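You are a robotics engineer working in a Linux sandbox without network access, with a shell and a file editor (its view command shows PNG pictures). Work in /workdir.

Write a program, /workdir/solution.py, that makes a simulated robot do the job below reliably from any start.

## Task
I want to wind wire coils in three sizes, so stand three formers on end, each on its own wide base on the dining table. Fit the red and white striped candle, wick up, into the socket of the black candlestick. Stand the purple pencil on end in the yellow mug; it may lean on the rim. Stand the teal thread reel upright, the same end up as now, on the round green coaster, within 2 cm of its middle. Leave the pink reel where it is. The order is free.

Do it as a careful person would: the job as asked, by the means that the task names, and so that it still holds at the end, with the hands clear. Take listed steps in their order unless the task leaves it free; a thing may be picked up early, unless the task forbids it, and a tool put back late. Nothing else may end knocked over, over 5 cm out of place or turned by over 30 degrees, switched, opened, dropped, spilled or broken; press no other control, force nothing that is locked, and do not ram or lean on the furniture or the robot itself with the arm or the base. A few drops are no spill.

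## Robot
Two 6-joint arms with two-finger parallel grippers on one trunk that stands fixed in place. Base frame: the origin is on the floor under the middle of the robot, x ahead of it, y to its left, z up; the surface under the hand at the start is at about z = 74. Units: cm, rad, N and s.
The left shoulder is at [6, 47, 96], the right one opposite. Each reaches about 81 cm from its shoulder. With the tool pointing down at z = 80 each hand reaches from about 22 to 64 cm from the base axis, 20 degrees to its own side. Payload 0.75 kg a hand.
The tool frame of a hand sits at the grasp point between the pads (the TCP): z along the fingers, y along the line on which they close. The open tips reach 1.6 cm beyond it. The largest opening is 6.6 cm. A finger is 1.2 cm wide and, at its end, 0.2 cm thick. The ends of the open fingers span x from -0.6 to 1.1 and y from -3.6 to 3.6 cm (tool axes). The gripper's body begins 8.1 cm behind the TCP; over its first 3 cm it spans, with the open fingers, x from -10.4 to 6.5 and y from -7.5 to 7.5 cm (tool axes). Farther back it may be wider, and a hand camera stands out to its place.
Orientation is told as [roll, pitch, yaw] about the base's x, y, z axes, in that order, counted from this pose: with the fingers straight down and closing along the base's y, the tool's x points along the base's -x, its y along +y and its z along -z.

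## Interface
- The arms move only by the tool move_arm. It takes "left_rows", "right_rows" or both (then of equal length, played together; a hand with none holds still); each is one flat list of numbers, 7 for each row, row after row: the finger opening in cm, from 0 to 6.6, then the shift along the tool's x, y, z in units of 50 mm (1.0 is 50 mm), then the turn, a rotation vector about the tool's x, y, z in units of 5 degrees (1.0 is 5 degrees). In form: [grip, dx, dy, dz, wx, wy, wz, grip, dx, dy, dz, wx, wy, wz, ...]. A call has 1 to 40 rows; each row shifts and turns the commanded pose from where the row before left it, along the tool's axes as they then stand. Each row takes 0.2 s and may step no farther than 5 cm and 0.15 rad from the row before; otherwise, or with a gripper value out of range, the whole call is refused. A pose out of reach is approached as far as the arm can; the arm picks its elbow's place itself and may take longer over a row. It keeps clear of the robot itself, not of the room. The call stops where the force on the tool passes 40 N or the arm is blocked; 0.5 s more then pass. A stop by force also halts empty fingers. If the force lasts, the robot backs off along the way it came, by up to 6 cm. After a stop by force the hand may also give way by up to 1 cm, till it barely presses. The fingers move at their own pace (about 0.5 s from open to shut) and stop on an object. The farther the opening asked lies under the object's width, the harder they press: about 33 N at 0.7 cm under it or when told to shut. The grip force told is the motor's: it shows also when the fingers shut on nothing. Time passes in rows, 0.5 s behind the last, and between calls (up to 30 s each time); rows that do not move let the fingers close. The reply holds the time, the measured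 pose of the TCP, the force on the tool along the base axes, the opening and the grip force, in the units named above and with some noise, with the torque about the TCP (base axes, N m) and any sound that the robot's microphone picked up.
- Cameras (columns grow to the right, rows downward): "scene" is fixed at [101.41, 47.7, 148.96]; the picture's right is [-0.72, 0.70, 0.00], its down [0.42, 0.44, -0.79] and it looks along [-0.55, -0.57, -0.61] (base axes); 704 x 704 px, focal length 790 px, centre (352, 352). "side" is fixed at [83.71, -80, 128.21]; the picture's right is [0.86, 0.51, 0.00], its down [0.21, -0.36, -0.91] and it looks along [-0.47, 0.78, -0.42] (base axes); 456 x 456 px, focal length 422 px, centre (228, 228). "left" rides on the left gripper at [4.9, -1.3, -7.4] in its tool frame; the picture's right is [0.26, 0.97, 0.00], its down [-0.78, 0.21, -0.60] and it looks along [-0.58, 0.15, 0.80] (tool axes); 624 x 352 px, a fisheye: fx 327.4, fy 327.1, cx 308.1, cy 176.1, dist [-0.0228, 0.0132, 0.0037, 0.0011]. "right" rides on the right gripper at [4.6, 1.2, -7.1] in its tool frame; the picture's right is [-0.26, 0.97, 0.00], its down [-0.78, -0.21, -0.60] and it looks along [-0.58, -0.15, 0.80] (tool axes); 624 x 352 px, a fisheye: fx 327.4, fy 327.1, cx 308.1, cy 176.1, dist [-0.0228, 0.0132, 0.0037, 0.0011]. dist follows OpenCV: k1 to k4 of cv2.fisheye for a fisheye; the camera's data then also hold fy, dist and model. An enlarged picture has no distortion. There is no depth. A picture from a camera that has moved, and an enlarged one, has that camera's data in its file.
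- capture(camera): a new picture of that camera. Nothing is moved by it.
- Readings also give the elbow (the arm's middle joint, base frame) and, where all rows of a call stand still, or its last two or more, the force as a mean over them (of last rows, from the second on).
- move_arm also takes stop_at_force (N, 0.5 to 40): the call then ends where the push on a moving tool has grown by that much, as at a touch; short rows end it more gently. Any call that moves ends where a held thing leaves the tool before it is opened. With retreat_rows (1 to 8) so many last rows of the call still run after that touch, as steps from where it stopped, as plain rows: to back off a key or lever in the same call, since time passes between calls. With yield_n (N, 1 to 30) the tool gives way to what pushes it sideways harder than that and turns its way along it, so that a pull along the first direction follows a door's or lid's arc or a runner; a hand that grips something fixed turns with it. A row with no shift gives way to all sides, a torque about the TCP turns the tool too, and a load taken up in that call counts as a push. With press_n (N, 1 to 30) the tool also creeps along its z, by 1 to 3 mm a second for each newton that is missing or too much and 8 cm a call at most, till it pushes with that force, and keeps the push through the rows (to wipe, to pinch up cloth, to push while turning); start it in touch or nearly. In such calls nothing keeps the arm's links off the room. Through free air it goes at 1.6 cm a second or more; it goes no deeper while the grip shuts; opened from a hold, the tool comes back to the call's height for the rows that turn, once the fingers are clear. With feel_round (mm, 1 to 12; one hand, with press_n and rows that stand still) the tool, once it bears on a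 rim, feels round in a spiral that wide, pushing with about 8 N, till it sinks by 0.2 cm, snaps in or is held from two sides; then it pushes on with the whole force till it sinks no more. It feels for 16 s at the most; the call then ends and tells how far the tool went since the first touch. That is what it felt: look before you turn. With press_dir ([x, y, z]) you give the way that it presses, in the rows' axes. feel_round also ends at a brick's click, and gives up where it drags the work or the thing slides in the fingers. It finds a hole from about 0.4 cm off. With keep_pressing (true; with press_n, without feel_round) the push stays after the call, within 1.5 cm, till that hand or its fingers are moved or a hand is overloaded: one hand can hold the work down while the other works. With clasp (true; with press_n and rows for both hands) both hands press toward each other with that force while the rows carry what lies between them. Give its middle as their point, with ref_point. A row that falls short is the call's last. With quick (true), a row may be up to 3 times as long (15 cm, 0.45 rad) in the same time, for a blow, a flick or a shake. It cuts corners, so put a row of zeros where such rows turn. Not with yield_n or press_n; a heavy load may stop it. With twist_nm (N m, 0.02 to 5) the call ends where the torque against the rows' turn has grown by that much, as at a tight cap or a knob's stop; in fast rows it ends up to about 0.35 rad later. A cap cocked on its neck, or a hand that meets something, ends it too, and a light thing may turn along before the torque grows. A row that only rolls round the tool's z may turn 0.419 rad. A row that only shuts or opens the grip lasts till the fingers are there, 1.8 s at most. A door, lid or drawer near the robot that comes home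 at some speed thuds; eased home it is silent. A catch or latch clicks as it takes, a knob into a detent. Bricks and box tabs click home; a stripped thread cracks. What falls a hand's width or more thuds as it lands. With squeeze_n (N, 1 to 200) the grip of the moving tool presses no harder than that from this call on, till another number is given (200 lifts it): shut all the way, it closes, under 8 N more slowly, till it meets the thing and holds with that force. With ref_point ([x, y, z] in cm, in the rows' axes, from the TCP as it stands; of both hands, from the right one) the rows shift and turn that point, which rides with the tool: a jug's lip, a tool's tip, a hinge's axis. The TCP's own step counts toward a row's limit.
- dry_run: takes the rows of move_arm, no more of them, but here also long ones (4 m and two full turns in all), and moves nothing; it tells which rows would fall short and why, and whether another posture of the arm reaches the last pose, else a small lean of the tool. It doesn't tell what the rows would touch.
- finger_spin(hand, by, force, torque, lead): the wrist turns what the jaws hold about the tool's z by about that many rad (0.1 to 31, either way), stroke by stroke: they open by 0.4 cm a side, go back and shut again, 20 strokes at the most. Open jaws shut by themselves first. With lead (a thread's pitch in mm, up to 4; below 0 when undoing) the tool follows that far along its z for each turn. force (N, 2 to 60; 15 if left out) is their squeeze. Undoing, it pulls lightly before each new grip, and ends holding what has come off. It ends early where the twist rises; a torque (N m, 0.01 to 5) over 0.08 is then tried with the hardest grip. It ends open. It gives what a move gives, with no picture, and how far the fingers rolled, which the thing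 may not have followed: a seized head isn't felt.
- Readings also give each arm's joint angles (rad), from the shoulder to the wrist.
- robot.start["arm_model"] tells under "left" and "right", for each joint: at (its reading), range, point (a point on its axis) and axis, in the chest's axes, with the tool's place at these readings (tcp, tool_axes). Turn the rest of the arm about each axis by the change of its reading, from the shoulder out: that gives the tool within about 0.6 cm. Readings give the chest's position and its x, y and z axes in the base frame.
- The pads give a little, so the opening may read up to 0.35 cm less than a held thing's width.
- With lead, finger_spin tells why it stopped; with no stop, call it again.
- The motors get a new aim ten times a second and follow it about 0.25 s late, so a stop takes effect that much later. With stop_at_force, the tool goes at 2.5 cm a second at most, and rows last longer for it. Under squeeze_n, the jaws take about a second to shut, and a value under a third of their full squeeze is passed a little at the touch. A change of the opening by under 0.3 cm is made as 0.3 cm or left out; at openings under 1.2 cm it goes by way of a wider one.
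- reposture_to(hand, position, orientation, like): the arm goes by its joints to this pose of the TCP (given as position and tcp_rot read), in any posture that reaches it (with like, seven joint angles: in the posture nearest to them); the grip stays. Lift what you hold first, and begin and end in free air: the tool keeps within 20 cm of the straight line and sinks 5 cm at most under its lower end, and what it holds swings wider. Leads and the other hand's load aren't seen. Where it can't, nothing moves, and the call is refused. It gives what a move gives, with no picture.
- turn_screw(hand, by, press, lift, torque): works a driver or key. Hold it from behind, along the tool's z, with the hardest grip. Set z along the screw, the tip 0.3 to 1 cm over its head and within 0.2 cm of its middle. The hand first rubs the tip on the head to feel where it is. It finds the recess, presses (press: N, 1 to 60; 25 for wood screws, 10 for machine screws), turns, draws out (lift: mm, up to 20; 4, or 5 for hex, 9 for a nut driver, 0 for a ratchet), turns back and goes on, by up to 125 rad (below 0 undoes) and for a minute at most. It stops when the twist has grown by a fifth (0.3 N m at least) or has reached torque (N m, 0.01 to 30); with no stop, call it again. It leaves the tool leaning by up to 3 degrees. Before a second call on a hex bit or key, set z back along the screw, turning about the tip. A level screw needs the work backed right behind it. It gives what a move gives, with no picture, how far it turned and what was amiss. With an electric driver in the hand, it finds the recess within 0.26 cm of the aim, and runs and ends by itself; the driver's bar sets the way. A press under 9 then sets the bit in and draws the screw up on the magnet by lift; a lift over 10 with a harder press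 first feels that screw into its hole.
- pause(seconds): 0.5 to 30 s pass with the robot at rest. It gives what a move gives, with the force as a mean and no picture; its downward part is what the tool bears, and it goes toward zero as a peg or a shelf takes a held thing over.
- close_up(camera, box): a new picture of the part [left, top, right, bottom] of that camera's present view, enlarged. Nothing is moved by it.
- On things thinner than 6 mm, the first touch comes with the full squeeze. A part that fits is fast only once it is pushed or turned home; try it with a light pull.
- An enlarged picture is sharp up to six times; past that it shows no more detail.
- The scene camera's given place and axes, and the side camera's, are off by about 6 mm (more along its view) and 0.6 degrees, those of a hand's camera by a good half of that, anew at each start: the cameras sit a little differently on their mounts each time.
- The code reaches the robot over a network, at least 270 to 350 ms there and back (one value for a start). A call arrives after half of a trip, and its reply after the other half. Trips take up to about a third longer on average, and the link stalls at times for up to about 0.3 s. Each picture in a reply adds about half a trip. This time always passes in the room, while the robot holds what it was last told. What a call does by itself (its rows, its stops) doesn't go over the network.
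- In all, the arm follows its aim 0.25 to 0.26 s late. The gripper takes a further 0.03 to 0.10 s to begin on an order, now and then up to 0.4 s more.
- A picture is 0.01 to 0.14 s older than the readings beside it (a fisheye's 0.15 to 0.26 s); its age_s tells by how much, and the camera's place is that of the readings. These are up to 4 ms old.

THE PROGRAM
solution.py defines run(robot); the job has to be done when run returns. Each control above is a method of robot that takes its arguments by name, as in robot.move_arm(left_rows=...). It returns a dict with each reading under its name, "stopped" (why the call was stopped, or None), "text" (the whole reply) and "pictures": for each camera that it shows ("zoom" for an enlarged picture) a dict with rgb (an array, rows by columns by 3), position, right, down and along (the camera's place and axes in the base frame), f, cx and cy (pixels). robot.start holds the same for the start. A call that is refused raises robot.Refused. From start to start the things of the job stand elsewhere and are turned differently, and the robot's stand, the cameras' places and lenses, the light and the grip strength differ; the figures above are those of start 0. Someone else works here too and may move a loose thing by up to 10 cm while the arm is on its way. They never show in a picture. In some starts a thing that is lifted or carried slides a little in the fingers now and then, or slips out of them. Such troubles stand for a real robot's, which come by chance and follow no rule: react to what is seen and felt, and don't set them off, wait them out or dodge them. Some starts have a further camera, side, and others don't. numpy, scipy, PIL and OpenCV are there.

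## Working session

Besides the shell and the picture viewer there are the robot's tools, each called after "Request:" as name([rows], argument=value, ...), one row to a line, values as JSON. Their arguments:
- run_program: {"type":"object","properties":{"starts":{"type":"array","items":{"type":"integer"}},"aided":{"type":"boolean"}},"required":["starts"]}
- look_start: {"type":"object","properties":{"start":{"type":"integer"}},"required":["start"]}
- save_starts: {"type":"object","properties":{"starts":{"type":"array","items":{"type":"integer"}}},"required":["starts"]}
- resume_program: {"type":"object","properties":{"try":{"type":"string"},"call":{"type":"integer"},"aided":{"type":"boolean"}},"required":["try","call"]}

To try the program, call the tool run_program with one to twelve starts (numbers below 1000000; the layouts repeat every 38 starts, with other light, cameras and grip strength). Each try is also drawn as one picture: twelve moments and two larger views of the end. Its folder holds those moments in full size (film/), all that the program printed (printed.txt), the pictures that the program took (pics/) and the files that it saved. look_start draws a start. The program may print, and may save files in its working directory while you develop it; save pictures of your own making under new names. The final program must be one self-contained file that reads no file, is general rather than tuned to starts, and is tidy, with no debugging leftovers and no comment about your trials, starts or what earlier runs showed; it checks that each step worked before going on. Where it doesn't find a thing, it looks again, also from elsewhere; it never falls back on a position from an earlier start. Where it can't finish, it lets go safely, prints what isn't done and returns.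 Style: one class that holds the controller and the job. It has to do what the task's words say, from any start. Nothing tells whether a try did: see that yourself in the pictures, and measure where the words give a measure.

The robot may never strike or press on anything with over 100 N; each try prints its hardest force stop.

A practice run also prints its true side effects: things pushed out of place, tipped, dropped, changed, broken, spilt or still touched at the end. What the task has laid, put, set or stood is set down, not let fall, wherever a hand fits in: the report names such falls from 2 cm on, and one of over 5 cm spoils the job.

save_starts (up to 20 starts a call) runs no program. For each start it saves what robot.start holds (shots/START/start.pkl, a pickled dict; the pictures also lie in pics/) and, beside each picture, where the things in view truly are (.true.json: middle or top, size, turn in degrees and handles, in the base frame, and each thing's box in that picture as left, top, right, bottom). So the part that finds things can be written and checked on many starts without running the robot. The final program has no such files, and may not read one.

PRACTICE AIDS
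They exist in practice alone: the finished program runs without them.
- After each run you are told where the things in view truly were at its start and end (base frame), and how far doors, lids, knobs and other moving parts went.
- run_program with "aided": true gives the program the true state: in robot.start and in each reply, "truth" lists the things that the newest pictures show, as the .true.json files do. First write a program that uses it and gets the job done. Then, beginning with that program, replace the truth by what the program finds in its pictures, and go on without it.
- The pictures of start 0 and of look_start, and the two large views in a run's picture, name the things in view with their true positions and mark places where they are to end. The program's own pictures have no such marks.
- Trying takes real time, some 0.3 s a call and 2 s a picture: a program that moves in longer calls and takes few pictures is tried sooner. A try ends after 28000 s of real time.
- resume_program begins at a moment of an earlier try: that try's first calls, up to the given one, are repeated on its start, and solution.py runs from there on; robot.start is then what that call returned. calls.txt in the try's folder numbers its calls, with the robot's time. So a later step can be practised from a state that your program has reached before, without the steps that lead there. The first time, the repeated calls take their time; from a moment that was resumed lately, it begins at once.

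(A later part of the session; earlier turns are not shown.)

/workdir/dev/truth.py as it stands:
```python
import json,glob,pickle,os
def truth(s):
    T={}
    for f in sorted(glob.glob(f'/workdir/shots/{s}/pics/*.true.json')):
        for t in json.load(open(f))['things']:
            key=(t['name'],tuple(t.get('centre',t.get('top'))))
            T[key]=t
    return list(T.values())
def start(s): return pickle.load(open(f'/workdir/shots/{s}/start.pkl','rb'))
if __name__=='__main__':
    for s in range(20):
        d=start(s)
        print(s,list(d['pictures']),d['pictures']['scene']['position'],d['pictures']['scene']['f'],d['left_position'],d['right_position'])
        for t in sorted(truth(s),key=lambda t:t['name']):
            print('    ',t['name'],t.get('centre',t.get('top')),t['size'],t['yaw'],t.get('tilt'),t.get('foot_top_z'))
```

View /workdir/out/a.png

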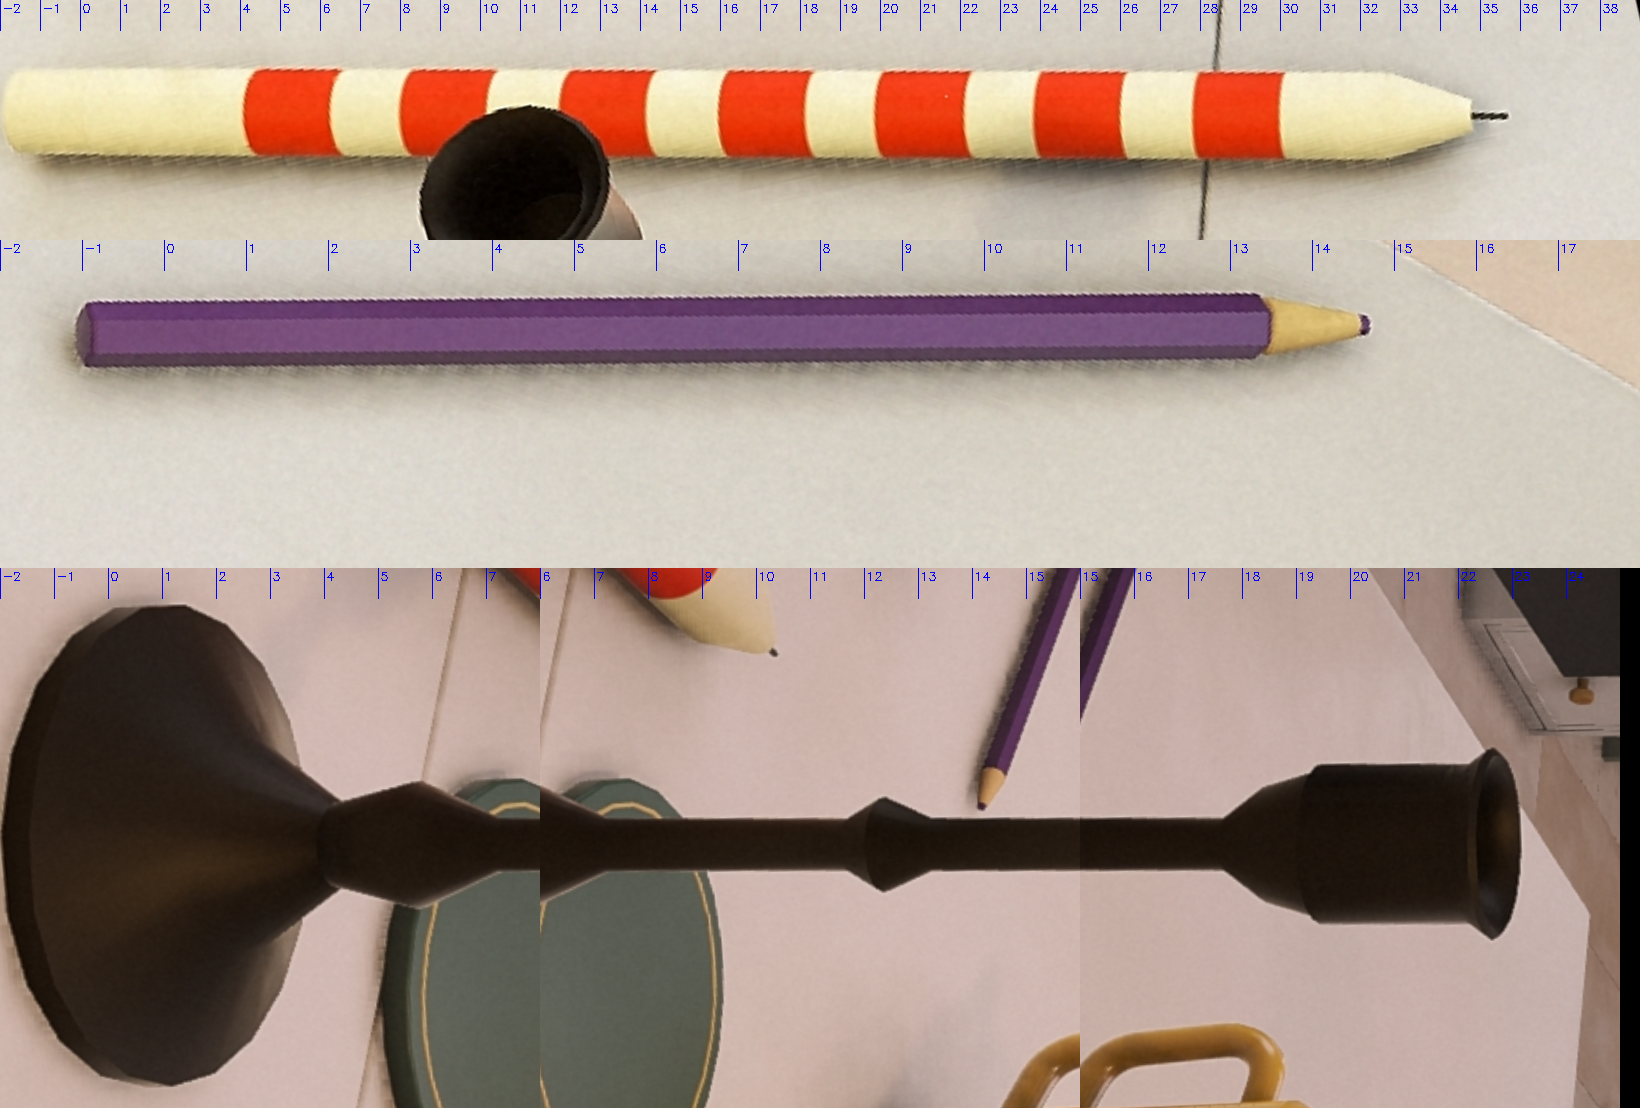

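```bash
cd /workdir; mkdir -p src; cat > src/a_head.py <<'E'
"""Stand a candle in its candlestick, a pencil in a mug and a thread reel on a coaster.

Every thing of the job is a solid of revolution. Its pose is measured by fitting its
outline to the edges in the pictures. Lengths are in cm, angles in rad.
"""
from itertools import product
from types import SimpleNamespace as Record

import cv2
import numpy as np
from scipy.optimize import least_squares
from scipy.spatial.transform import Rotation

UP = np.array([0.0, 0.0, 1.0])
E
cat > src/b_shapes.py <<'E'

# ---------------------------------------------------------------------------- the things

# Profiles, from the foot on: height along the axis, radius, colour up to the next entry.
STRIPES = [entry for i in range(7)
           for entry in ((6.0 + 3.87 * i, 1.05, 'red'), (8.2 + 3.87 * i, 1.05, ''))]
PROFILES = {
    'candle': [(0, 0, ''), (0.01, 1.0, ''), *STRIPES, (33.9, 1.05, ''), (36, 0.4, ''),
               (36.01, 0, '')],
    'pencil': [(0, 0, 'purple'), (0.01, 0.36, 'purple'), (14.4, 0.36, ''), (15.7, 0.1, ''),
               (15.71, 0, '')],
    'candlestick': [(h, r, 'black') for h, r in (
        (0, 0), (0.01, 4.46), (0.5, 4.46), (1.9, 2.2), (3.6, 0.72), (5.1, 1.15), (6.6, 0.47),
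        (11.0, 0.47), (11.8, 0.86), (12.6, 0.47), (17.1, 0.47), (17.9, 1.0), (18.9, 1.3),
        (18.91, 1.46), (21.6, 1.46), (22.15, 1.76), (22.16, 0))],
    'mug': [(0, 0, ''), (0.01, 3.8, 'yellow'), (0.4, 4.05, 'yellow'), (9.2, 4.1, 'yellow'),
            (9.21, 3.7, ''), (0.41, 3.6, ''), (0.4, 0, '')],
    'coaster': [(0, 0, ''), (0.01, 4.78, 'green'), (0.6, 4.78, 'green'), (0.61, 0, '')],
    **{f'{colour} reel': [(0, 0, ''), (0.01, 1.5, ''), (0.4, 1.5, ''), (0.41, 1.4, colour),
                          (4.1, 1.4, ''), (4.11, 1.5, ''), (4.5, 1.5, ''), (4.51, 0, '')]
       for colour in ('teal', 'pink')},
}
E
cat > src/c_vision.py <<'E'
# Hue (degrees), saturation and value ranges, after balancing the table to white.
COLOURS = {
    'red': ((-22, 27), (0.55, 1), (0.3, 9)),
    'pink': ((-35, 12), (0.25, 0.85), (0.3, 9)),
    'purple': ((250, 338), (0.15, 1), (0.1, 0.85)),
    'teal': ((150, 215), (0.22, 1), (0.07, 0.8)),
    'green': ((75, 178), (0.07, 0.6), (0.08, 0.7)),
    'yellow': ((24, 62), (0.36, 1), (0.35, 9)),
    'black': ((-180, 180), (0, 1), (0, 0.33)),
}


def shape_of(profile):
    """A profile as arrays, with the colour by which the thing is recognised."""
    heights, radii, colours = zip(*profile)
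    return Record(h=np.array(heights, float), r=np.array(radii, float), colour=max(colours),
                  coloured=np.array(colours[:-1]) != '', length=max(heights), radius=max(radii))


SHAPES = {name: shape_of(profile) for name, profile in PROFILES.items()}


# ---------------------------------------------------------------------------- geometry

def unit(v):
    return v / np.maximum(np.linalg.norm(v, axis=-1, keepdims=True), 1e-12)


def rotation(vector):
    return Rotation.from_rotvec(vector).as_matrix()


def turn_between(a, b):
    """Rotation vector of the shortest turn from direction a to direction b."""
    return unit(np.cross(a, b)) * np.arccos(np.clip(a @ b, -1, 1))


def heading(angle):
    return np.array([np.cos(angle), np.sin(angle), 0.0])


def thing_at(name, foot, axis):
    return Record(name=name, foot=np.asarray(foot, float), axis=unit(np.asarray(axis, float)))


def along(thing, h):
    """The points at heights h on a thing's axis."""
    return thing.foot + np.multiply.outer(h, thing.axis)


def middle(thing):
    return along(thing, SHAPES[thing.name].length / 2)


# ---------------------------------------------------------------------------- pictures

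def view_of(picture, camera):
    """A picture with its camera model and its white-balanced colours."""
    rgb = picture['rgb'].astype(np.float32) / 255
    pixels = rgb[::4, ::4].reshape(-1, 3)
    pale = pixels[(pixels.max(1) > 0.5) & (pixels.min(1) > 0.72 * pixels.max(1))]
    white = np.full(3, 0.9, np.float32)
    if len(pale) > 0.08 * len(pixels):
        white = np.median(pale[pale.sum(1) >= np.median(pale.sum(1))], axis=0)
    axes = Rotation.from_matrix([picture['right'], picture['down'], picture['along']])
    return Record(camera=camera, rgb=rgb / white, size=np.array(rgb.shape[1::-1]),
                  hsv=cv2.cvtColor(cv2.GaussianBlur(rgb / white, (0, 0), 0.7), cv2.COLOR_RGB2HSV),
                  position=np.array(picture['position'], float), axes=axes.as_matrix(),
                  f=np.array([picture['f'], picture.get('fy', picture['f'])]),
                  centre=np.array([picture['cx'], picture['cy']]) - 0.5,
                  dist=picture['dist'] if picture.get('model') == 'fisheye' else None)


def colour_mask(view, colour):
    (h0, h1), (s0, s1), (v0, v1) = COLOURS[colour]
    hue, saturation, value = cv2.split(view.hsv)
    return (((hue - h0) % 360 <= h1 - h0) & (saturation >= s0) & (saturation <= s1)
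            & (value >= v0) & (value <= v1)).astype(np.float32)


def project(view, points):
    local = (points - view.position) @ view.axes.T
    plane = local[..., :2] / np.maximum(local[..., 2:], 1e-3)
    if view.dist is not None:
        radius = np.maximum(np.linalg.norm(plane, axis=-1, keepdims=True), 1e-9)
        angle = np.arctan(radius)
        plane = plane / radius * angle * np.polyval([*view.dist[::-1], 1], angle ** 2)
    return view.centre + view.f * plane


def in_picture(view, pixels, margin=0):
    return np.all((pixels >= margin) & (pixels <= view.size - 1 - margin), axis=-1)


def sample(image, pixels):
    """Image values at a two-dimensional array of pixels; zero outside the picture."""
    grid = np.clip(pixels, -9, 9999).astype(np.float32)
    return cv2.remap(image, grid[..., 0], grid[..., 1], cv2.INTER_LINEAR)


def first_hit(thing, eye, targets):
    """For rays from the eye through the targets (at 1): depth and segment of the first hit."""
    shape = SHAPES[thing.name]
    start, rays = eye - thing.foot, targets - eye
    h0, dh = start @ thing.axis, (rays @ thing.axis)[:, None]
    slope = np.diff(shape.r) / np.diff(shape.h)
    r0, dr = shape.r[:-1] + slope * (h0 - shape.h[:-1]), slope * dh
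    a = (rays ** 2).sum(1)[:, None] - dh ** 2 - dr ** 2
    b = (rays @ start)[:, None] - h0 * dh - r0 * dr
    square = b ** 2 - a * (start @ start - h0 ** 2 - r0 ** 2)
    depth = (np.multiply.outer([-1, 1], np.sqrt(np.abs(square))) - b) / a
    share = (h0 + depth * dh - shape.h[:-1]) / np.diff(shape.h)
    depth = np.where((square >= 0) & (share >= 0) & (share <= 1) & (depth > 0), depth, np.inf)
    return depth.min(axis=(0, 2)), depth.min(0).argmin(1)


def shows_colour(thing, eye, targets):
    depth, segment = first_hit(thing, eye, targets)
    return np.isfinite(depth) & SHAPES[thing.name].coloured[segment]


def outline(thing, eye, step):
    """Points that bound a thing's colour as seen from the eye, with their outward normals.

    The third result tells which of them lie on a flank rather than on a ring.
    """
    shape = SHAPES[thing.name]
    side = unit(np.cross(thing.axis, eye - thing.foot))
    front = np.cross(side, thing.axis)
    eye_h, eye_r = (eye - thing.foot) @ thing.axis, (eye - thing.foot) @ front
    points, tangents, flank = [], [], []
    for h, r in zip(shape.h, shape.r):
        angle = np.linspace(0, 2 * np.pi, int(2 * np.pi * r / step), endpoint=False)[:, None]
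        points.append(along(thing, h) + r * (np.cos(angle) * front + np.sin(angle) * side))
        tangents.append(np.cos(angle) * side - np.sin(angle) * front)
        flank += [False] * len(angle)
    for i, sign in product(np.flatnonzero(shape.coloured), (-1, 1)):
        dh, dr = shape.h[i + 1] - shape.h[i], shape.r[i + 1] - shape.r[i]
        cosine = (shape.r[i] + dr / dh * (eye_h - shape.h[i])) / eye_r
        if abs(cosine) < 1:
            out = cosine * front + sign * np.sqrt(1 - cosine ** 2) * side
            line = unit(dh * thing.axis + dr * out)
            steps = np.arange(step / 2, np.hypot(dh, dr), step)[:, None]
            points.append(along(thing, shape.h[i]) + shape.r[i] * out + steps * line)
            tangents.append(np.tile(line, (len(steps), 1)))
            flank += [True] * len(steps)
    points = np.vstack(points)
    normals = unit(np.cross(np.vstack(tangents), points - eye))
    sense = (shows_colour(thing, eye, points - 0.003 * normals).astype(int)
             - shows_colour(thing, eye, points + 0.003 * normals))
    keep = sense != 0
    return points[keep], (normals * sense[:, None])[keep], np.array(flank)[keep]


def match_colour(view, mask, guess, shift, turn, rng):
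    """Move the guess, by about shift and turn, to where it best covers its colour."""
    shape, eye = SHAPES[guess.name], view.position
    sight = unit(middle(guess) - eye)
    side = unit(np.cross(guess.axis, sight))
    lengthwise = np.cross(sight, side)
    spread = rng.uniform(-1, 1, (3, 900, 1))
    probes = (along(guess, (spread[0, :, 0] + 1) * shape.length / 2)
              + (1.2 * shape.radius + 0.3) * (spread[1] * side + spread[2] * lengthwise))
    depth, segment = first_hit(guess, eye, probes)
    hit = np.isfinite(depth)
    probes[hit] = eye + (probes[hit] - eye) * depth[hit, None]
    weights = np.where(hit & shape.coloured[segment], 1.0, np.where(hit, -1.0, -0.5))
    shown = in_picture(view, project(view, probes))
    pivot = probes[shown].mean(0) if shown.any() else middle(guess)
    scale = np.repeat([shift, turn], 3)
    best = np.zeros((1, 6))
    for size, count in ((0.6, 700), (0.25, 300), (0.1, 200), (0.04, 200)):
        moves = best[rng.integers(len(best), size=count)] + size * rng.normal(size=(count, 6))
        moves = np.vstack([best, moves])
        moved = ((probes - pivot) @ rotation((moves * scale)[:, 3:]).transpose(0, 2, 1)
                 + pivot + (moves * scale)[:, None, :3])
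        score = sample(mask, project(view, moved)) @ weights / max((weights > 0).sum(), 1)
        best = moves[np.argsort(0.01 * (moves ** 2).sum(1) - score)[:10]]
    move = best[0] * scale
    return thing_at(guess.name, rotation(move[3:]) @ (guess.foot - pivot) + pivot + move[:3],
                    rotation(move[3:]) @ guess.axis)


def find_edges(view, mask, pixels, normals, reach):
    """How far along each normal the colour ends, to a fraction of a pixel; nan if nowhere."""
    offsets = np.arange(-reach - 5, reach + 5.1, 0.5)
    lines = pixels[:, None] + offsets[:, None] * normals[:, None]
    inside = sample(mask, lines)
    drop = cv2.filter2D(inside, -1, np.r_[np.ones(5), 0, -np.ones(5)][None] / 5)
    score = np.where(np.abs(offsets) <= reach, drop - 0.25 * np.abs(offsets) / reach, -9)
    rows, coarse = np.arange(len(pixels))[:, None], score.argmax(1)[:, None]
    window = coarse + np.arange(-7, 8)
    colours = sample(view.rgb, lines)[rows, window]
    contrast = colours[:, -3:].mean(1) - colours[:, 2:5].mean(1)
    slope = np.einsum('nkc,nc->nk', np.diff(colours, axis=1), unit(contrast))
    weight = np.maximum(slope - 0.4 * slope.max(1, keepdims=True), 0) + 1e-9
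    edge = (weight * (offsets[window][:, 1:] - 0.25)).sum(1) / weight.sum(1)
    clear = (drop[rows, coarse][:, 0] > 0.5) & (slope.max(1) > 0.025)
    return np.where(clear & in_picture(view, pixels + edge[:, None] * normals, 4), edge, np.nan)


def measure(view, guess, shift, turn, rng):
    """Fit a thing's outline near a guess that is good to about shift and turn.

    Gives a sighting (the fitted pose, its weight matrix over foot and axis, and the share
    of the outline that the picture supports), or None where the thing does not show.
    """
    shape, eye = SHAPES[guess.name], view.position
    mask = colour_mask(view, shape.colour)
    thing = match_colour(view, mask, guess, shift, turn, rng)
    pixel = np.linalg.norm(middle(thing) - eye) / view.f[0]
    noise = np.hypot(0.35 * pixel, 0.008 + 0.005 * shape.radius)
    # Blur and facets make rings and flanks look a little larger or smaller than they are.
    swell = np.hypot(0.4 * pixel, [0.01, 0.02])
    prior = np.r_[np.full(3, 1 / shift), np.full(3, 1 / turn), 1 / swell] ** 2
    for reach in (0.4, 0.25, 0.12, 0.06, 0.06):
        points, normals, flank = outline(thing, eye, max(1.5 * pixel, 0.07))
        pixels = project(view, points)
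        shown = in_picture(view, pixels, 4)
        if shown.sum() < 15:
            return None
        points, normals, flank, pixels = points[shown], normals[shown], flank[shown], pixels[shown]
        stretch = (project(view, points + 0.01 * normals) - pixels) / 0.01
        gaps = (find_edges(view, mask, pixels, unit(stretch), np.ceil(reach / pixel) + 2)
                / np.linalg.norm(stretch, axis=1))
        found, gaps = np.isfinite(gaps), np.nan_to_num(gaps)
        jacobian = np.column_stack([
            normals, np.cross(np.cross(points - middle(thing), normals), thing.axis),
            ~flank, flank])
        pull = np.r_[middle(guess) - middle(thing), guess.axis - thing.axis, 0, 0]
        step = np.zeros(8)
        for tolerance in np.geomspace(max(reach / 2, noise), max(reach / 8, noise), 4):
            misfit = np.abs(gaps - jacobian @ step)
            weights = found / (1 + (misfit / (2 * tolerance)) ** 2) ** 2 / (3 * noise) ** 2
            normal = jacobian.T @ (weights[:, None] * jacobian)
            step = np.linalg.solve(normal + np.diag(prior),
                                   jacobian.T @ (weights * gaps) + prior * pull)
        axis = unit(thing.axis + step[3:6])
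        thing = thing_at(thing.name, middle(thing) + step[:3] - axis * shape.length / 2, axis)
    agree = found & (misfit < 2.5 * noise)
    if agree.sum() < 12:
        return None
    information = normal[:6, :6] - normal[:6, 6:] @ np.linalg.solve(
        normal[6:, 6:] + np.diag(prior[6:]), normal[6:, :6])
    values, vectors = np.linalg.eigh(information)
    return Record(thing=thing, camera=view.camera, support=agree.mean(), shown=shown.mean(),
                  weight=np.sqrt(np.maximum(values, 0))[:, None] * vectors.T,
                  dbg=(points, normals, gaps, agree, found, step, flank, pixel))  # DEV
E
cat > dev/vis.py <<'E'
import sys, time, pickle, json
sys.path.insert(0,'/workdir/dev')
import glob as _g
for _f in sorted(_g.glob('/workdir/src/[a-w]_*.py')):
    exec(compile(open(_f).read(),_f,'exec'))
from truth import truth, start
np.set_printoptions(precision=2,suppress=True,linewidth=200)
rng=np.random.default_rng(0)
def true_things(T):
    out={}
    c=[t for t in T if t['name']=='striped candle'][0]; z=c['foot_top_z'][0]
    for t in T:
        n=t['name']; P=np.array(t.get('centre',t.get('top')),float); a=np.radians(t['yaw'])
        if n=='striped candle': ax=heading(a-np.pi/2); P[2]=z+1.05; out['candle']=thing_at('candle',P-18*ax,ax)
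        elif n=='coloured pencil': ax=heading(a); P[2]=z+0.35; out['pencil']=thing_at('pencil',P-7.85*ax,ax)
        else:
            P[2]=z
            if n=='left candlestick socket': k='candlestick'
            elif n=='mug' and 'top' in t: k='mug'
            elif n=='coaster': k=n
            elif n=='thread reel': k='pink reel' if t['yaw']==c['yaw'] else 'teal reel'
            else: continue
            out[k]=thing_at(k,P,UP)
    return out
def layout(s): return true_things(truth(s%38))
def draw(view,sights,scale=1):
    im=cv2.resize(np.clip(view.rgb*220,0,255).astype('u1'),None,fx=scale,fy=scale,interpolation=cv2.INTER_LINEAR)
    for s in sights:
        if s is None: continue
        P,N,g,ag,fo=s.dbg[:5]
        for u,a,f in zip((project(view,P)+.5)*scale-.5,ag,fo):
            cv2.circle(im,(int(round(u[0])),int(round(u[1]))),1,(0,255,0) if a else (255,128,0) if f else (0,0,255),-1)
    return im
def sheet(ims,path,n=4,size=None):
    if size: ims=[cv2.resize(i,size,interpolation=cv2.INTER_AREA) for i in ims]
    ims=ims+[ims[0]*0]*(-len(ims)%n)
    cv2.imwrite(path,np.vstack([np.hstack(ims[i:i+n]) for i in range(0,len(ims),n)])[:,:,::-1])
E
cat > dev/t1.py <<'E'
from vis import *
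names=['candlestick']*4+['candle']*4+['coaster','mug','teal reel','pencil']
ims=[]
for s in (7,9,23):
    L=pickle.load(open(f'/workdir/runs/005_start{s}/log.pkl','rb')); T=layout(s)
    for i,(n,k,r,c) in enumerate(L[1:25]):
        v=view_of(r['pictures']['zoom'],k['camera']); nm=names[i%12]
        t=time.time(); m=measure(v,T[nm],2,0.05,rng); t=time.time()-t
        if m is None: print(s,nm,'None'); continue
        print(s,k['camera'],nm,middle(m.thing)-middle(T[nm]),np.degrees(m.thing.axis-T[nm].axis),round(m.support,2),m.dbg[5][6:]*10,round(t,2))
        if s==9 and i%12 in (0,3,4,8,9,10,11,2): ims.append(draw(v,[m]))
sheet(ims,'/workdir/out/a.png',4,(480,480))
E
cd dev; python3 t1.py
```

```text
7 scene candlestick [-0.14 -0.26  0.55] [ 0.01  0.46 -0.  ] 0.69 [0.13 0.  ] 0.16
7 scene candlestick [-0.18 -0.71 -0.34] [ 0.01  0.32 -0.  ] 0.73 [0.15 0.07] 0.12
7 scene candlestick [-0.06 -0.87  0.65] [ 0.43 -2.5  -0.06] 0.67 [-0.03  0.11] 0.1
7 scene candlestick [-0.14 -0.31  0.46] [ 0.01  0.41 -0.  ] 0.77 [ 0.12 -0.02] 0.11
7 scene candle [-0.07 -0.17  1.03] [0.5  0.04 1.  ] 0.89 [-0.34  0.09] 0.1
7 scene candle [-0.18 -0.39  0.34] [0.65 0.07 1.84] 0.93 [-0.3  0.3] 0.12
7 scene candle [0.   0.   1.47] [0.39 0.02 0.39] 0.93 [-0.19  0.16] 0.11
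7 scene candle [0.14 0.34 2.32] [ 0.22  0.02 -0.6 ] 0.92 [-0.17  0.07] 0.11
7 scene coaster [-0.08 -0.54  0.34] [-0.2  -0.66 -0.  ] 0.84 [-0.05  0.13] 0.09
7 scene mug [ 0.07 -0.81  0.39] [-0.12  0.64 -0.  ] 0.68 [-0.05 -0.17] 0.11
7 scene teal reel [-0.22 -0.82  0.35] [ 0.57  1.56 -0.02] 0.21 [-0.02  0.  ] 0.11
7 scene pencil [ 0.15 -0.19  1.27] [-0.06  0.11  0.08] 0.99 [0.01 0.41] 0.1
7 side candlestick [ 0.07 -0.13  0.58] [ 0.42  1.65 -0.03] 1.0 [0.03 0.12] 0.11
7 side candlestick [-0.05 -0.53  0.36] [-0.18 -0.47 -0.  ] 0.94 [0.1  0.18] 0.1
7 side candlestick [-0.35 -1.46 -0.08] [-0.39 -1.01 -0.01] 0.72 [0.06 0.21] 0.11
7 side candlestick [-0.43 -1.71 -0.12] [-1.02 -3.11 -0.09] 0.86 [0.19 0.2 ] 0.11
7 side candle [ 0.21 -0.06  0.78] [0.25 0.01 0.25] 0.78 [-0.25  0.  ] 0.09
7 side candle [0.67 0.88 1.34] [-0.36 -0.02 -0.37] 0.81 [-0.18 -0.05] 0.11
7 side candle [0.5  0.52 1.13] [-0.06 -0.   -0.05] 0.83 [-0.15  0.06] 0.11
7 side candle [0.94 1.42 1.66] [-0.42 -0.02 -0.44] 0.83 [-0.16 -0.06] 0.11
7 side coaster [-0.08 -0.8   0.31] [-1.63 -1.28 -0.04] 0.65 [ 0.03 -0.04] 0.09
7 side mug [ 0.02 -0.98  0.56] [-0.01  0.29 -0.  ] 0.66 [ 0.19 -0.24] 0.11
7 side teal reel [-0.75 -2.24  0.04] [ 1.14  2.95 -0.09] 0.76 [-0.07 -0.04] 0.09
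7 side pencil [ 0.14 -0.51  0.72] [ 0.07 -0.15 -0.18] 0.85 [-0.01 -0.14] 0.09
9 scene candlestick [-0.24 -0.81  0.98] [-0.12 -0.53 -0.  ] 0.76 [0.04 0.04] 0.14
9 scene candlestick [-0.34 -0.45  0.54] [-0.16 -0.46 -0.  ] 0.73 [0.03 0.06] 0.12
9 scene candlestick [-0.42 -0.22  0.21] [-0.11 -0.63 -0.  ] 0.88 [0.04 0.08] 0.13
9 scene candlestick [-0.42 -0.19  0.26] [-0.22 -0.23 -0.  ] 0.88 [0.1  0.08] 0.12
9 scene candle [ 0.05 -1.28  1.75] [0.8  0.08 0.51] 0.86 [-0.23  0.04] 0.12
9 scene candle [ 0.83 -2.99  3.97] [1.19 0.15 2.01] 0.91 [-0.21 -0.11] 0.11
9 scene candle [ 0.3  -1.83  2.47] [0.94 0.1  1.02] 0.9 [-0.14  0.04] 0.12
9 scene candle [ 0.36 -1.98  2.63] [1.08 0.13 1.57] 0.89 [-0.16 -0.01] 0.11
9 scene coaster [-0.25 -0.01  0.08] [-0.28  0.52 -0.  ] 1.0 [-0.02  0.06] 0.1
9 scene mug [-0.12 -0.19  0.27] [-0.28 -0.05 -0.  ] 0.48 [-0.01 -0.06] 0.11
9 scene teal reel [-0.33 -0.35  0.27] [ 0.66 -1.26 -0.02] 0.49 [-0.01  0.07] 0.09
9 scene pencil [ 0.03 -0.55  0.62] [-0.   -0.    0.14] 0.99 [-0.   0.3] 0.1
9 side candlestick [ 0.61 -0.96 -1.88] [ 0.37 -0.8  -0.01] 0.27 [0.03 0.09] 0.11
9 side candlestick [ 0.32 -0.76 -0.13] [ 0.57 -0.37 -0.  ] 0.93 [0.06 0.13] 0.11
9 side candlestick [-0.66  0.05 -0.64] [-0.11  0.23 -0.  ] 0.71 [0.1  0.12] 0.11
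9 side candlestick [-0.9   0.25 -0.79] [-0.59  0.54 -0.01] 0.7 [0.18 0.09] 0.11
9 side candle [ 0.55 -0.83  0.1 ] [0.56 0.05 0.56] 0.75 [-0.22  0.14] 0.09
9 side candle [ 2.06 -1.96  1.04] [1.7  0.19 1.3 ] 0.74 [-0.18 -0.02] 0.1
9 side candle [ 0.72 -0.96  0.22] [0.67 0.07 0.62] 0.79 [-0.13  0.14] 0.11
9 side candle [ 1.16 -1.3   0.49] [1.26 0.13 1.  ] 0.85 [-0.12  0.05] 0.12
9 side coaster [-0.69  0.01 -0.65] [-0.51  0.46 -0.  ] 0.98 [-0.06  0.08] 0.1
9 side mug [-0.6  -0.09 -0.41] [-0.03  0.14 -0.  ] 0.6 [ 0.02 -0.12] 0.1
9 side teal reel [-2.27  0.58 -1.33] [ 1.37 -0.16 -0.02] 0.87 [-0.07 -0.13] 0.08
9 side pencil [ 0.01 -0.39 -0.04] [-0.12 -0.02  0.54] 0.88 [-0.03  0.16] 0.09
23 scene candlestick [-0.02  1.1   0.35] [ 0.25 -0.45 -0.  ] 0.65 [ 0.12 -0.05] 0.12
23 scene candlestick [-0.18  1.23 -0.01] [ 0.19 -0.39 -0.  ] 0.65 [0.15 0.04] 0.11
23 scene candlestick [-0.42  1.4  -0.6 ] [ 0.26 -0.51 -0.  ] 0.65 [0.04 0.09] 0.11
23 scene candlestick [-0.15  1.2   0.03] [ 0.2  -0.38 -0.  ] 0.75 [0.17 0.02] 0.11
23 scene candle [0.32 1.04 1.16] [0.23 0.01 0.08] 0.85 [-0.25  0.12] 0.11
23 scene candle [0.82 0.7  2.22] [0.93 0.08 1.63] 0.77 [-0.18  0.07] 0.11
23 scene candle [0.   1.27 0.5 ] [-0.47 -0.   -1.51] 0.85 [-0.23  0.25] 0.14
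23 scene candle [0.23 1.1  0.97] [ 0.08  0.01 -0.26] 0.94 [-0.19  0.2 ] 0.11
23 scene coaster [-0.35  1.21 -0.26] [-1.65 -0.53 -0.03] 1.0 [-0.02  0.04] 0.1
23 scene mug [-0.65  0.97 -0.57] [ 1.03  0.13 -0.01] 0.68 [ 0.01 -0.1 ] 0.11
23 scene teal reel [-0.4   1.39  0.01] [ 1.44 -0.83 -0.02] 0.28 [-0.01 -0.02] 0.09
23 scene pencil [-0.05  1.31  0.47] [-0.73  0.49 -0.89] 1.0 [-0.    0.39] 0.09
23 side candlestick [0.36 0.77 0.02] [ 0.44 -1.31 -0.02] 0.94 [0.03 0.08] 0.11
23 side candlestick [ 0.37  0.73 -0.02] [-0.1  -0.11 -0.  ] 0.95 [0.06 0.14] 0.11
23 side candlestick [-0.46  2.45 -0.81] [-1.46  3.02 -0.1 ] 0.75 [0.02 0.23] 0.12
23 side candlestick [-0.34  2.18 -0.64] [-1.28  2.3  -0.06] 0.84 [0.14 0.11] 0.1
23 side candle [0.8  0.36 0.44] [0.1  0.01 0.06] 0.76 [-0.34 -0.05] 0.09
23 side candle [ 2.02 -1.64  1.57] [0.83 0.06 0.81] 0.84 [-0.16 -0.08] 0.11
23 side candle [ 1.59 -0.93  1.17] [0.64 0.04 0.6 ] 0.83 [-0.17 -0.01] 0.1
23 side candle [ 1.72 -1.17  1.29] [0.88 0.06 0.85] 0.82 [-0.17 -0.08] 0.09
23 side coaster [-0.18  1.58 -0.67] [-2.19  1.72 -0.07] 0.74 [-0.06  0.06] 0.09
23 side mug [-0.28  1.24 -0.33] [ 0.14 -0.19 -0.  ] 0.61 [-0.03 -0.19] 0.1
23 side teal reel [-0.56  2.02 -0.48] [ 2.2  -2.21 -0.08] 0.68 [-0.09  0.01] 0.09
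23 side pencil [ 0.24 -0.16  0.38] [-0.27  0.17  0.14] 0.46 [0.  0.2] 0.09
```

View /workdir/out/a.png

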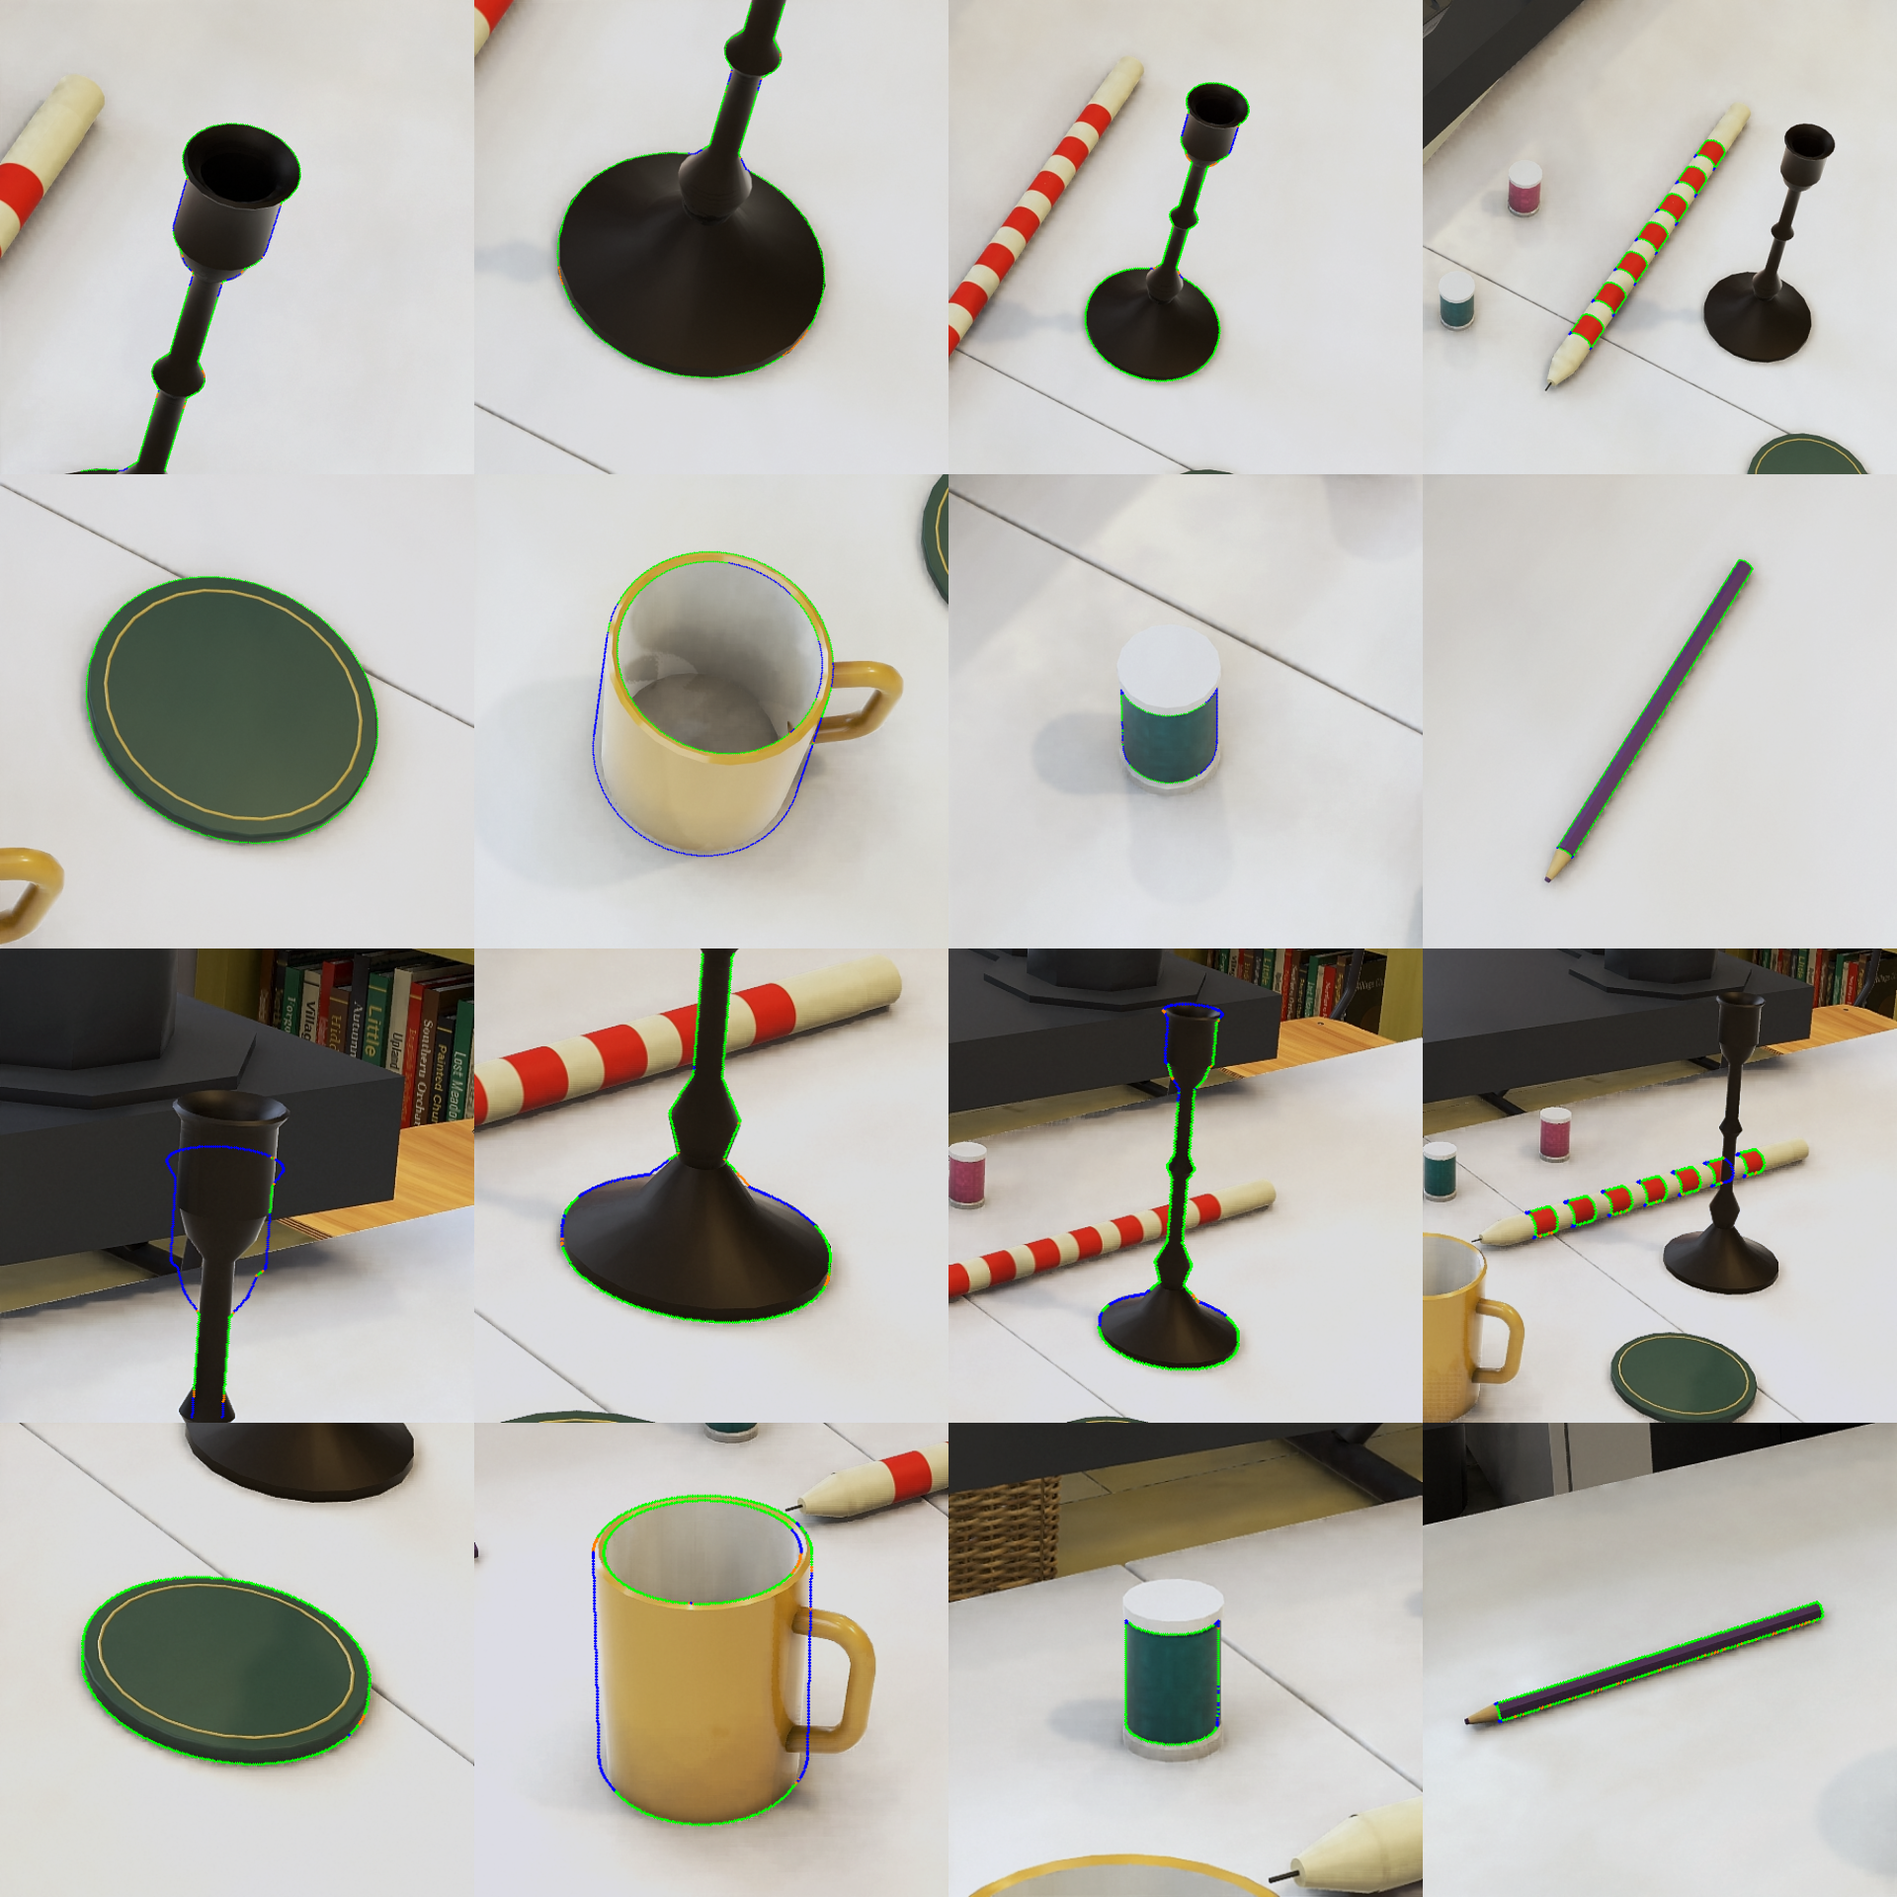

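```bash
cd /workdir; python3 - <<'E'
import re
s=open('src/c_vision.py').read()
a=s.index('def find_edges'); b=s.index('def measure(')
s=s[:a]+'''def find_edges(view, mask, pixels, normals, reach, sheen):
    """How far along each normal the thing ends, to a fraction of a pixel; nan if nowhere.

    An edge counts if the thing's colour shows within sheen pixels inside it and not outside.
    """
    offsets = np.arange(-reach - sheen - 2, reach + 5.1, 0.5)
    lines = pixels[:, None] + offsets[:, None] * normals[:, None]
    coloured = uniform_filter1d(sample(mask, lines), 4, axis=1)
    inner = maximum_filter1d(coloured, 2 * sheen + 1, axis=1, origin=sheen)
    colours = sample(view.rgb, lines)
    change = np.roll(colours, -2, axis=1) - np.roll(colours, 2, axis=1)
    strength = np.linalg.norm(change, axis=2) * inner * (1 - np.roll(coloured, -6, axis=1))
    score = np.where(np.abs(offsets) <= reach, strength * (1 - 0.4 * np.abs(offsets) / reach), -1)
    rows, coarse = np.arange(len(pixels))[:, None], score.argmax(1)[:, None]
    window = coarse + np.arange(-5, 6)
    slope = (np.diff(colours[rows, window], axis=1) * unit(change[rows, coarse])).sum(2)
    weight = np.maximum(slope - 0.4 * slope.max(1, keepdims=True), 0) + 1e-9
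    edge = (weight * (offsets[window][:, 1:] - 0.25)).sum(1) / weight.sum(1)
    clear = strength[rows, coarse][:, 0] > 0.07
    return np.where(clear & in_picture(view, pixels + edge[:, None] * normals, 4), edge, np.nan)


'''+s[b:]
s=s.replace('''        gaps = (find_edges(view, mask, pixels, unit(stretch), np.ceil(reach / pixel) + 2)
                / np.linalg.norm(stretch, axis=1))''','''        gaps = find_edges(view, mask, pixels, unit(stretch), int(reach / pixel) + 3,
                          int(min(0.2 * shape.radius, 0.4) / pixel) + 3)
        gaps /= np.linalg.norm(stretch, axis=1)''')
s=s.replace("'black': ((-180, 180), (0, 1), (0, 0.33)),","'black': ((-15, 70), (0.16, 1), (0, 0.36)),")
open('src/c_vision.py','w').write(s)
s=open('src/a_head.py').read()
s=s.replace('from scipy.optimize','from scipy.ndimage import maximum_filter1d, uniform_filter1d\nfrom scipy.optimize')
open('src/a_head.py','w').write(s)
E
cat > dev/calib.py <<'E'
from vis import *
names=['candlestick']*4+['candle']*4+['coaster','mug','teal reel','pencil']
data=[]
for run in sys.argv[1:]:
    s=int(run.split('start')[1])
    L=pickle.load(open(f'{run}/log.pkl','rb')); T=layout(s)
    for i,(n,k,r,c) in enumerate(L[1:25]):
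        data.append((s,k['camera'],view_of(r['pictures']['zoom'],k['camera']),names[i%12],T[names[i%12]]))
idx={}; prior=[]
def P(key,sig):
    if key not in idx: idx[key]=np.arange(len(prior),len(prior)+len(sig)); prior.extend(sig)
    return idx[key]
for it in range(4):
    blocks=[]; idx.clear(); prior.clear()
    for j,(s,cam,v,nm,T) in enumerate(data):
        m=measure(v,T,2,0.05,rng)
        if m is None or m.support<0.5: print('skip',s,cam,nm); continue
        sh=SHAPES[nm]
        pts,N,g,ag,fo,step,fl,px=m.dbg
        ax=unit(m.thing.axis-step[3:6]); ft=middle(m.thing)-step[:3]-ax*sh.length/2
        pts,N,g,fl=pts[ag],N[ag],g[ag],fl[ag]
        h=(pts-ft)@ax; rad=pts-ft-h[:,None]*ax; r=np.linalg.norm(rad,axis=1); rad=unit(rad)
        A=np.c_[sh.h[:-1],sh.r[:-1]]; D=np.c_[np.diff(sh.h),np.diff(sh.r)]; Q=np.c_[h,r][:,None]-A
        t=np.clip((Q*D).sum(2)/(D*D).sum(1),0,1); seg=np.linalg.norm(Q-t[...,None]*D,axis=2).argmin(1); t=t[np.arange(len(h)),seg]
        W=np.zeros((len(h),len(sh.h))); W[np.arange(len(h)),seg]=1-t; W[np.arange(len(h)),seg+1]=t
        G=(np.abs(sh.h[:,None]-sh.h)<0.02).astype(float)
        res=g+((ft+h[:,None]*ax-along(T,h))*N).sum(1)
        sigh=np.full(len(sh.h),0.1); sigr=np.where(sh.r>0,0.1,1e-4)
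        if nm=='candle':
            k=np.arange(len(sh.h))-2; ok=(k>=0)&(k<14)
            G=np.c_[ok,ok*(k//2),ok*(k%2)].astype(float); sigh=[0.2,0.1,0.1]; Gr=ok[:,None].astype(float); sigr=[0.1]
        else: Gr=np.eye(len(sh.h)); sigh[sh.h<0.02]=1e-4
        cols=[P((s,cam),[.6]*3+[.01]*3),P((s,nm),[.03,.03,.003]+[1e-4,1e-4,0.005]),P((s,'z'),[.03]),P((nm,'h'),sigh),P((nm,'r'),sigr),P(('b',j),[np.hypot(.3*px,.005),np.hypot(.3*px,.015)])]
        J=np.c_[N,np.cross(pts-v.position,N),N,np.cross(pts-middle(T),N),N[:,2],(W*(N@ax)[:,None])@G,(W*(N*rad).sum(1)[:,None])@Gr,~fl,fl]
        w=1/(3*np.hypot(.35*px,.008+.005*sh.radius))
        blocks.append((np.concatenate(cols),J*w,res*w,nm,G,Gr))
    n=len(prior); H=np.diag(1/np.array(prior)**2); b=np.zeros(n)
    for c,J,r,*_ in blocks: H[np.ix_(c,c)]+=J.T@J; b[c]+=J.T@r
    x=np.linalg.solve(H,b)
    for nm in set(names):
        B=[k for k in blocks if k[3]==nm]; sh=SHAPES[nm]
        sh.h=sh.h+B[0][4]@x[idx[nm,'h']]; sh.r=sh.r+B[0][5]@x[idx[nm,'r']]
        if it==3: print(nm,'rms',np.round(np.concatenate([r-J@x[c] for c,J,r,*_ in B]).std()*3,2),[(round(float(a),3),round(float(b),3)) for a,b in zip(sh.h,sh.r)])
for k in idx:
    if k[1] in('scene','side'): print(k,x[idx[k]][:3],np.degrees(x[idx[k]][3:]))
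E
cd dev; python3 calib.py ../runs/005_start*
```

```text
skip 23 side pencil
skip 7 scene teal reel
skip 9 side candle
skip 23 side pencil
skip 7 scene teal reel
skip 9 side candle
skip 23 side pencil
skip 7 scene candlestick
skip 7 scene teal reel
skip 23 scene candlestick
skip 23 scene candlestick
skip 23 scene candle
skip 23 scene candle
skip 23 scene mug
skip 23 side candlestick
skip 23 side candlestick
skip 23 side candle
skip 23 side candle
skip 23 side mug
skip 23 side pencil
skip 7 scene candlestick
skip 7 scene candlestick
skip 7 scene candlestick
skip 7 scene candle
skip 7 scene candle
skip 7 scene candle
skip 7 scene mug
skip 7 scene pencil
skip 7 side candle
skip 7 side candle
skip 7 side candle
skip 7 side candle
skip 7 side mug
skip 9 scene candlestick
skip 9 scene candle
skip 9 scene candle
skip 9 scene candle
skip 9 scene mug
skip 9 scene teal reel
skip 9 scene pencil
skip 9 side candlestick
skip 9 side candlestick
skip 9 side candle
skip 9 side candle
skip 9 side mugTraceback (most recent call last):
  File "/workdir/dev/calib.py", line 42, in <module>
    sh.h=sh.h+B[0][4]@x[idx[nm,'h']]; sh.r=sh.r+B[0][5]@x[idx[nm,'r']]
              ~^^^
IndexError: list index out of range
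```

```bash
cd /workdir/dev; sed -e 's/range(4):/range(2):/; s/if it==3: print/print/' calib.py > /tmp/c2.py; PYTHONPATH=. python3 /tmp/c2.py ../runs/005_start* | cut -c1-330
```

```text
Traceback (most recent call last):
  File "/tmp/c2.py", line 1, in <module>
    from vis import *
  File "/workdir/dev/vis.py", line 5, in <module>
    exec(compile(open(_f).read(),_f,'exec'))
    ~~~~^^^^^^^^^^^^^^^^^^^^^^^^^^^^^^^^^^^^
  File "/workdir/src/a_head.py", line 9, in <module>
    import cv2
ModuleNotFoundError: No module named 'cv2'
```

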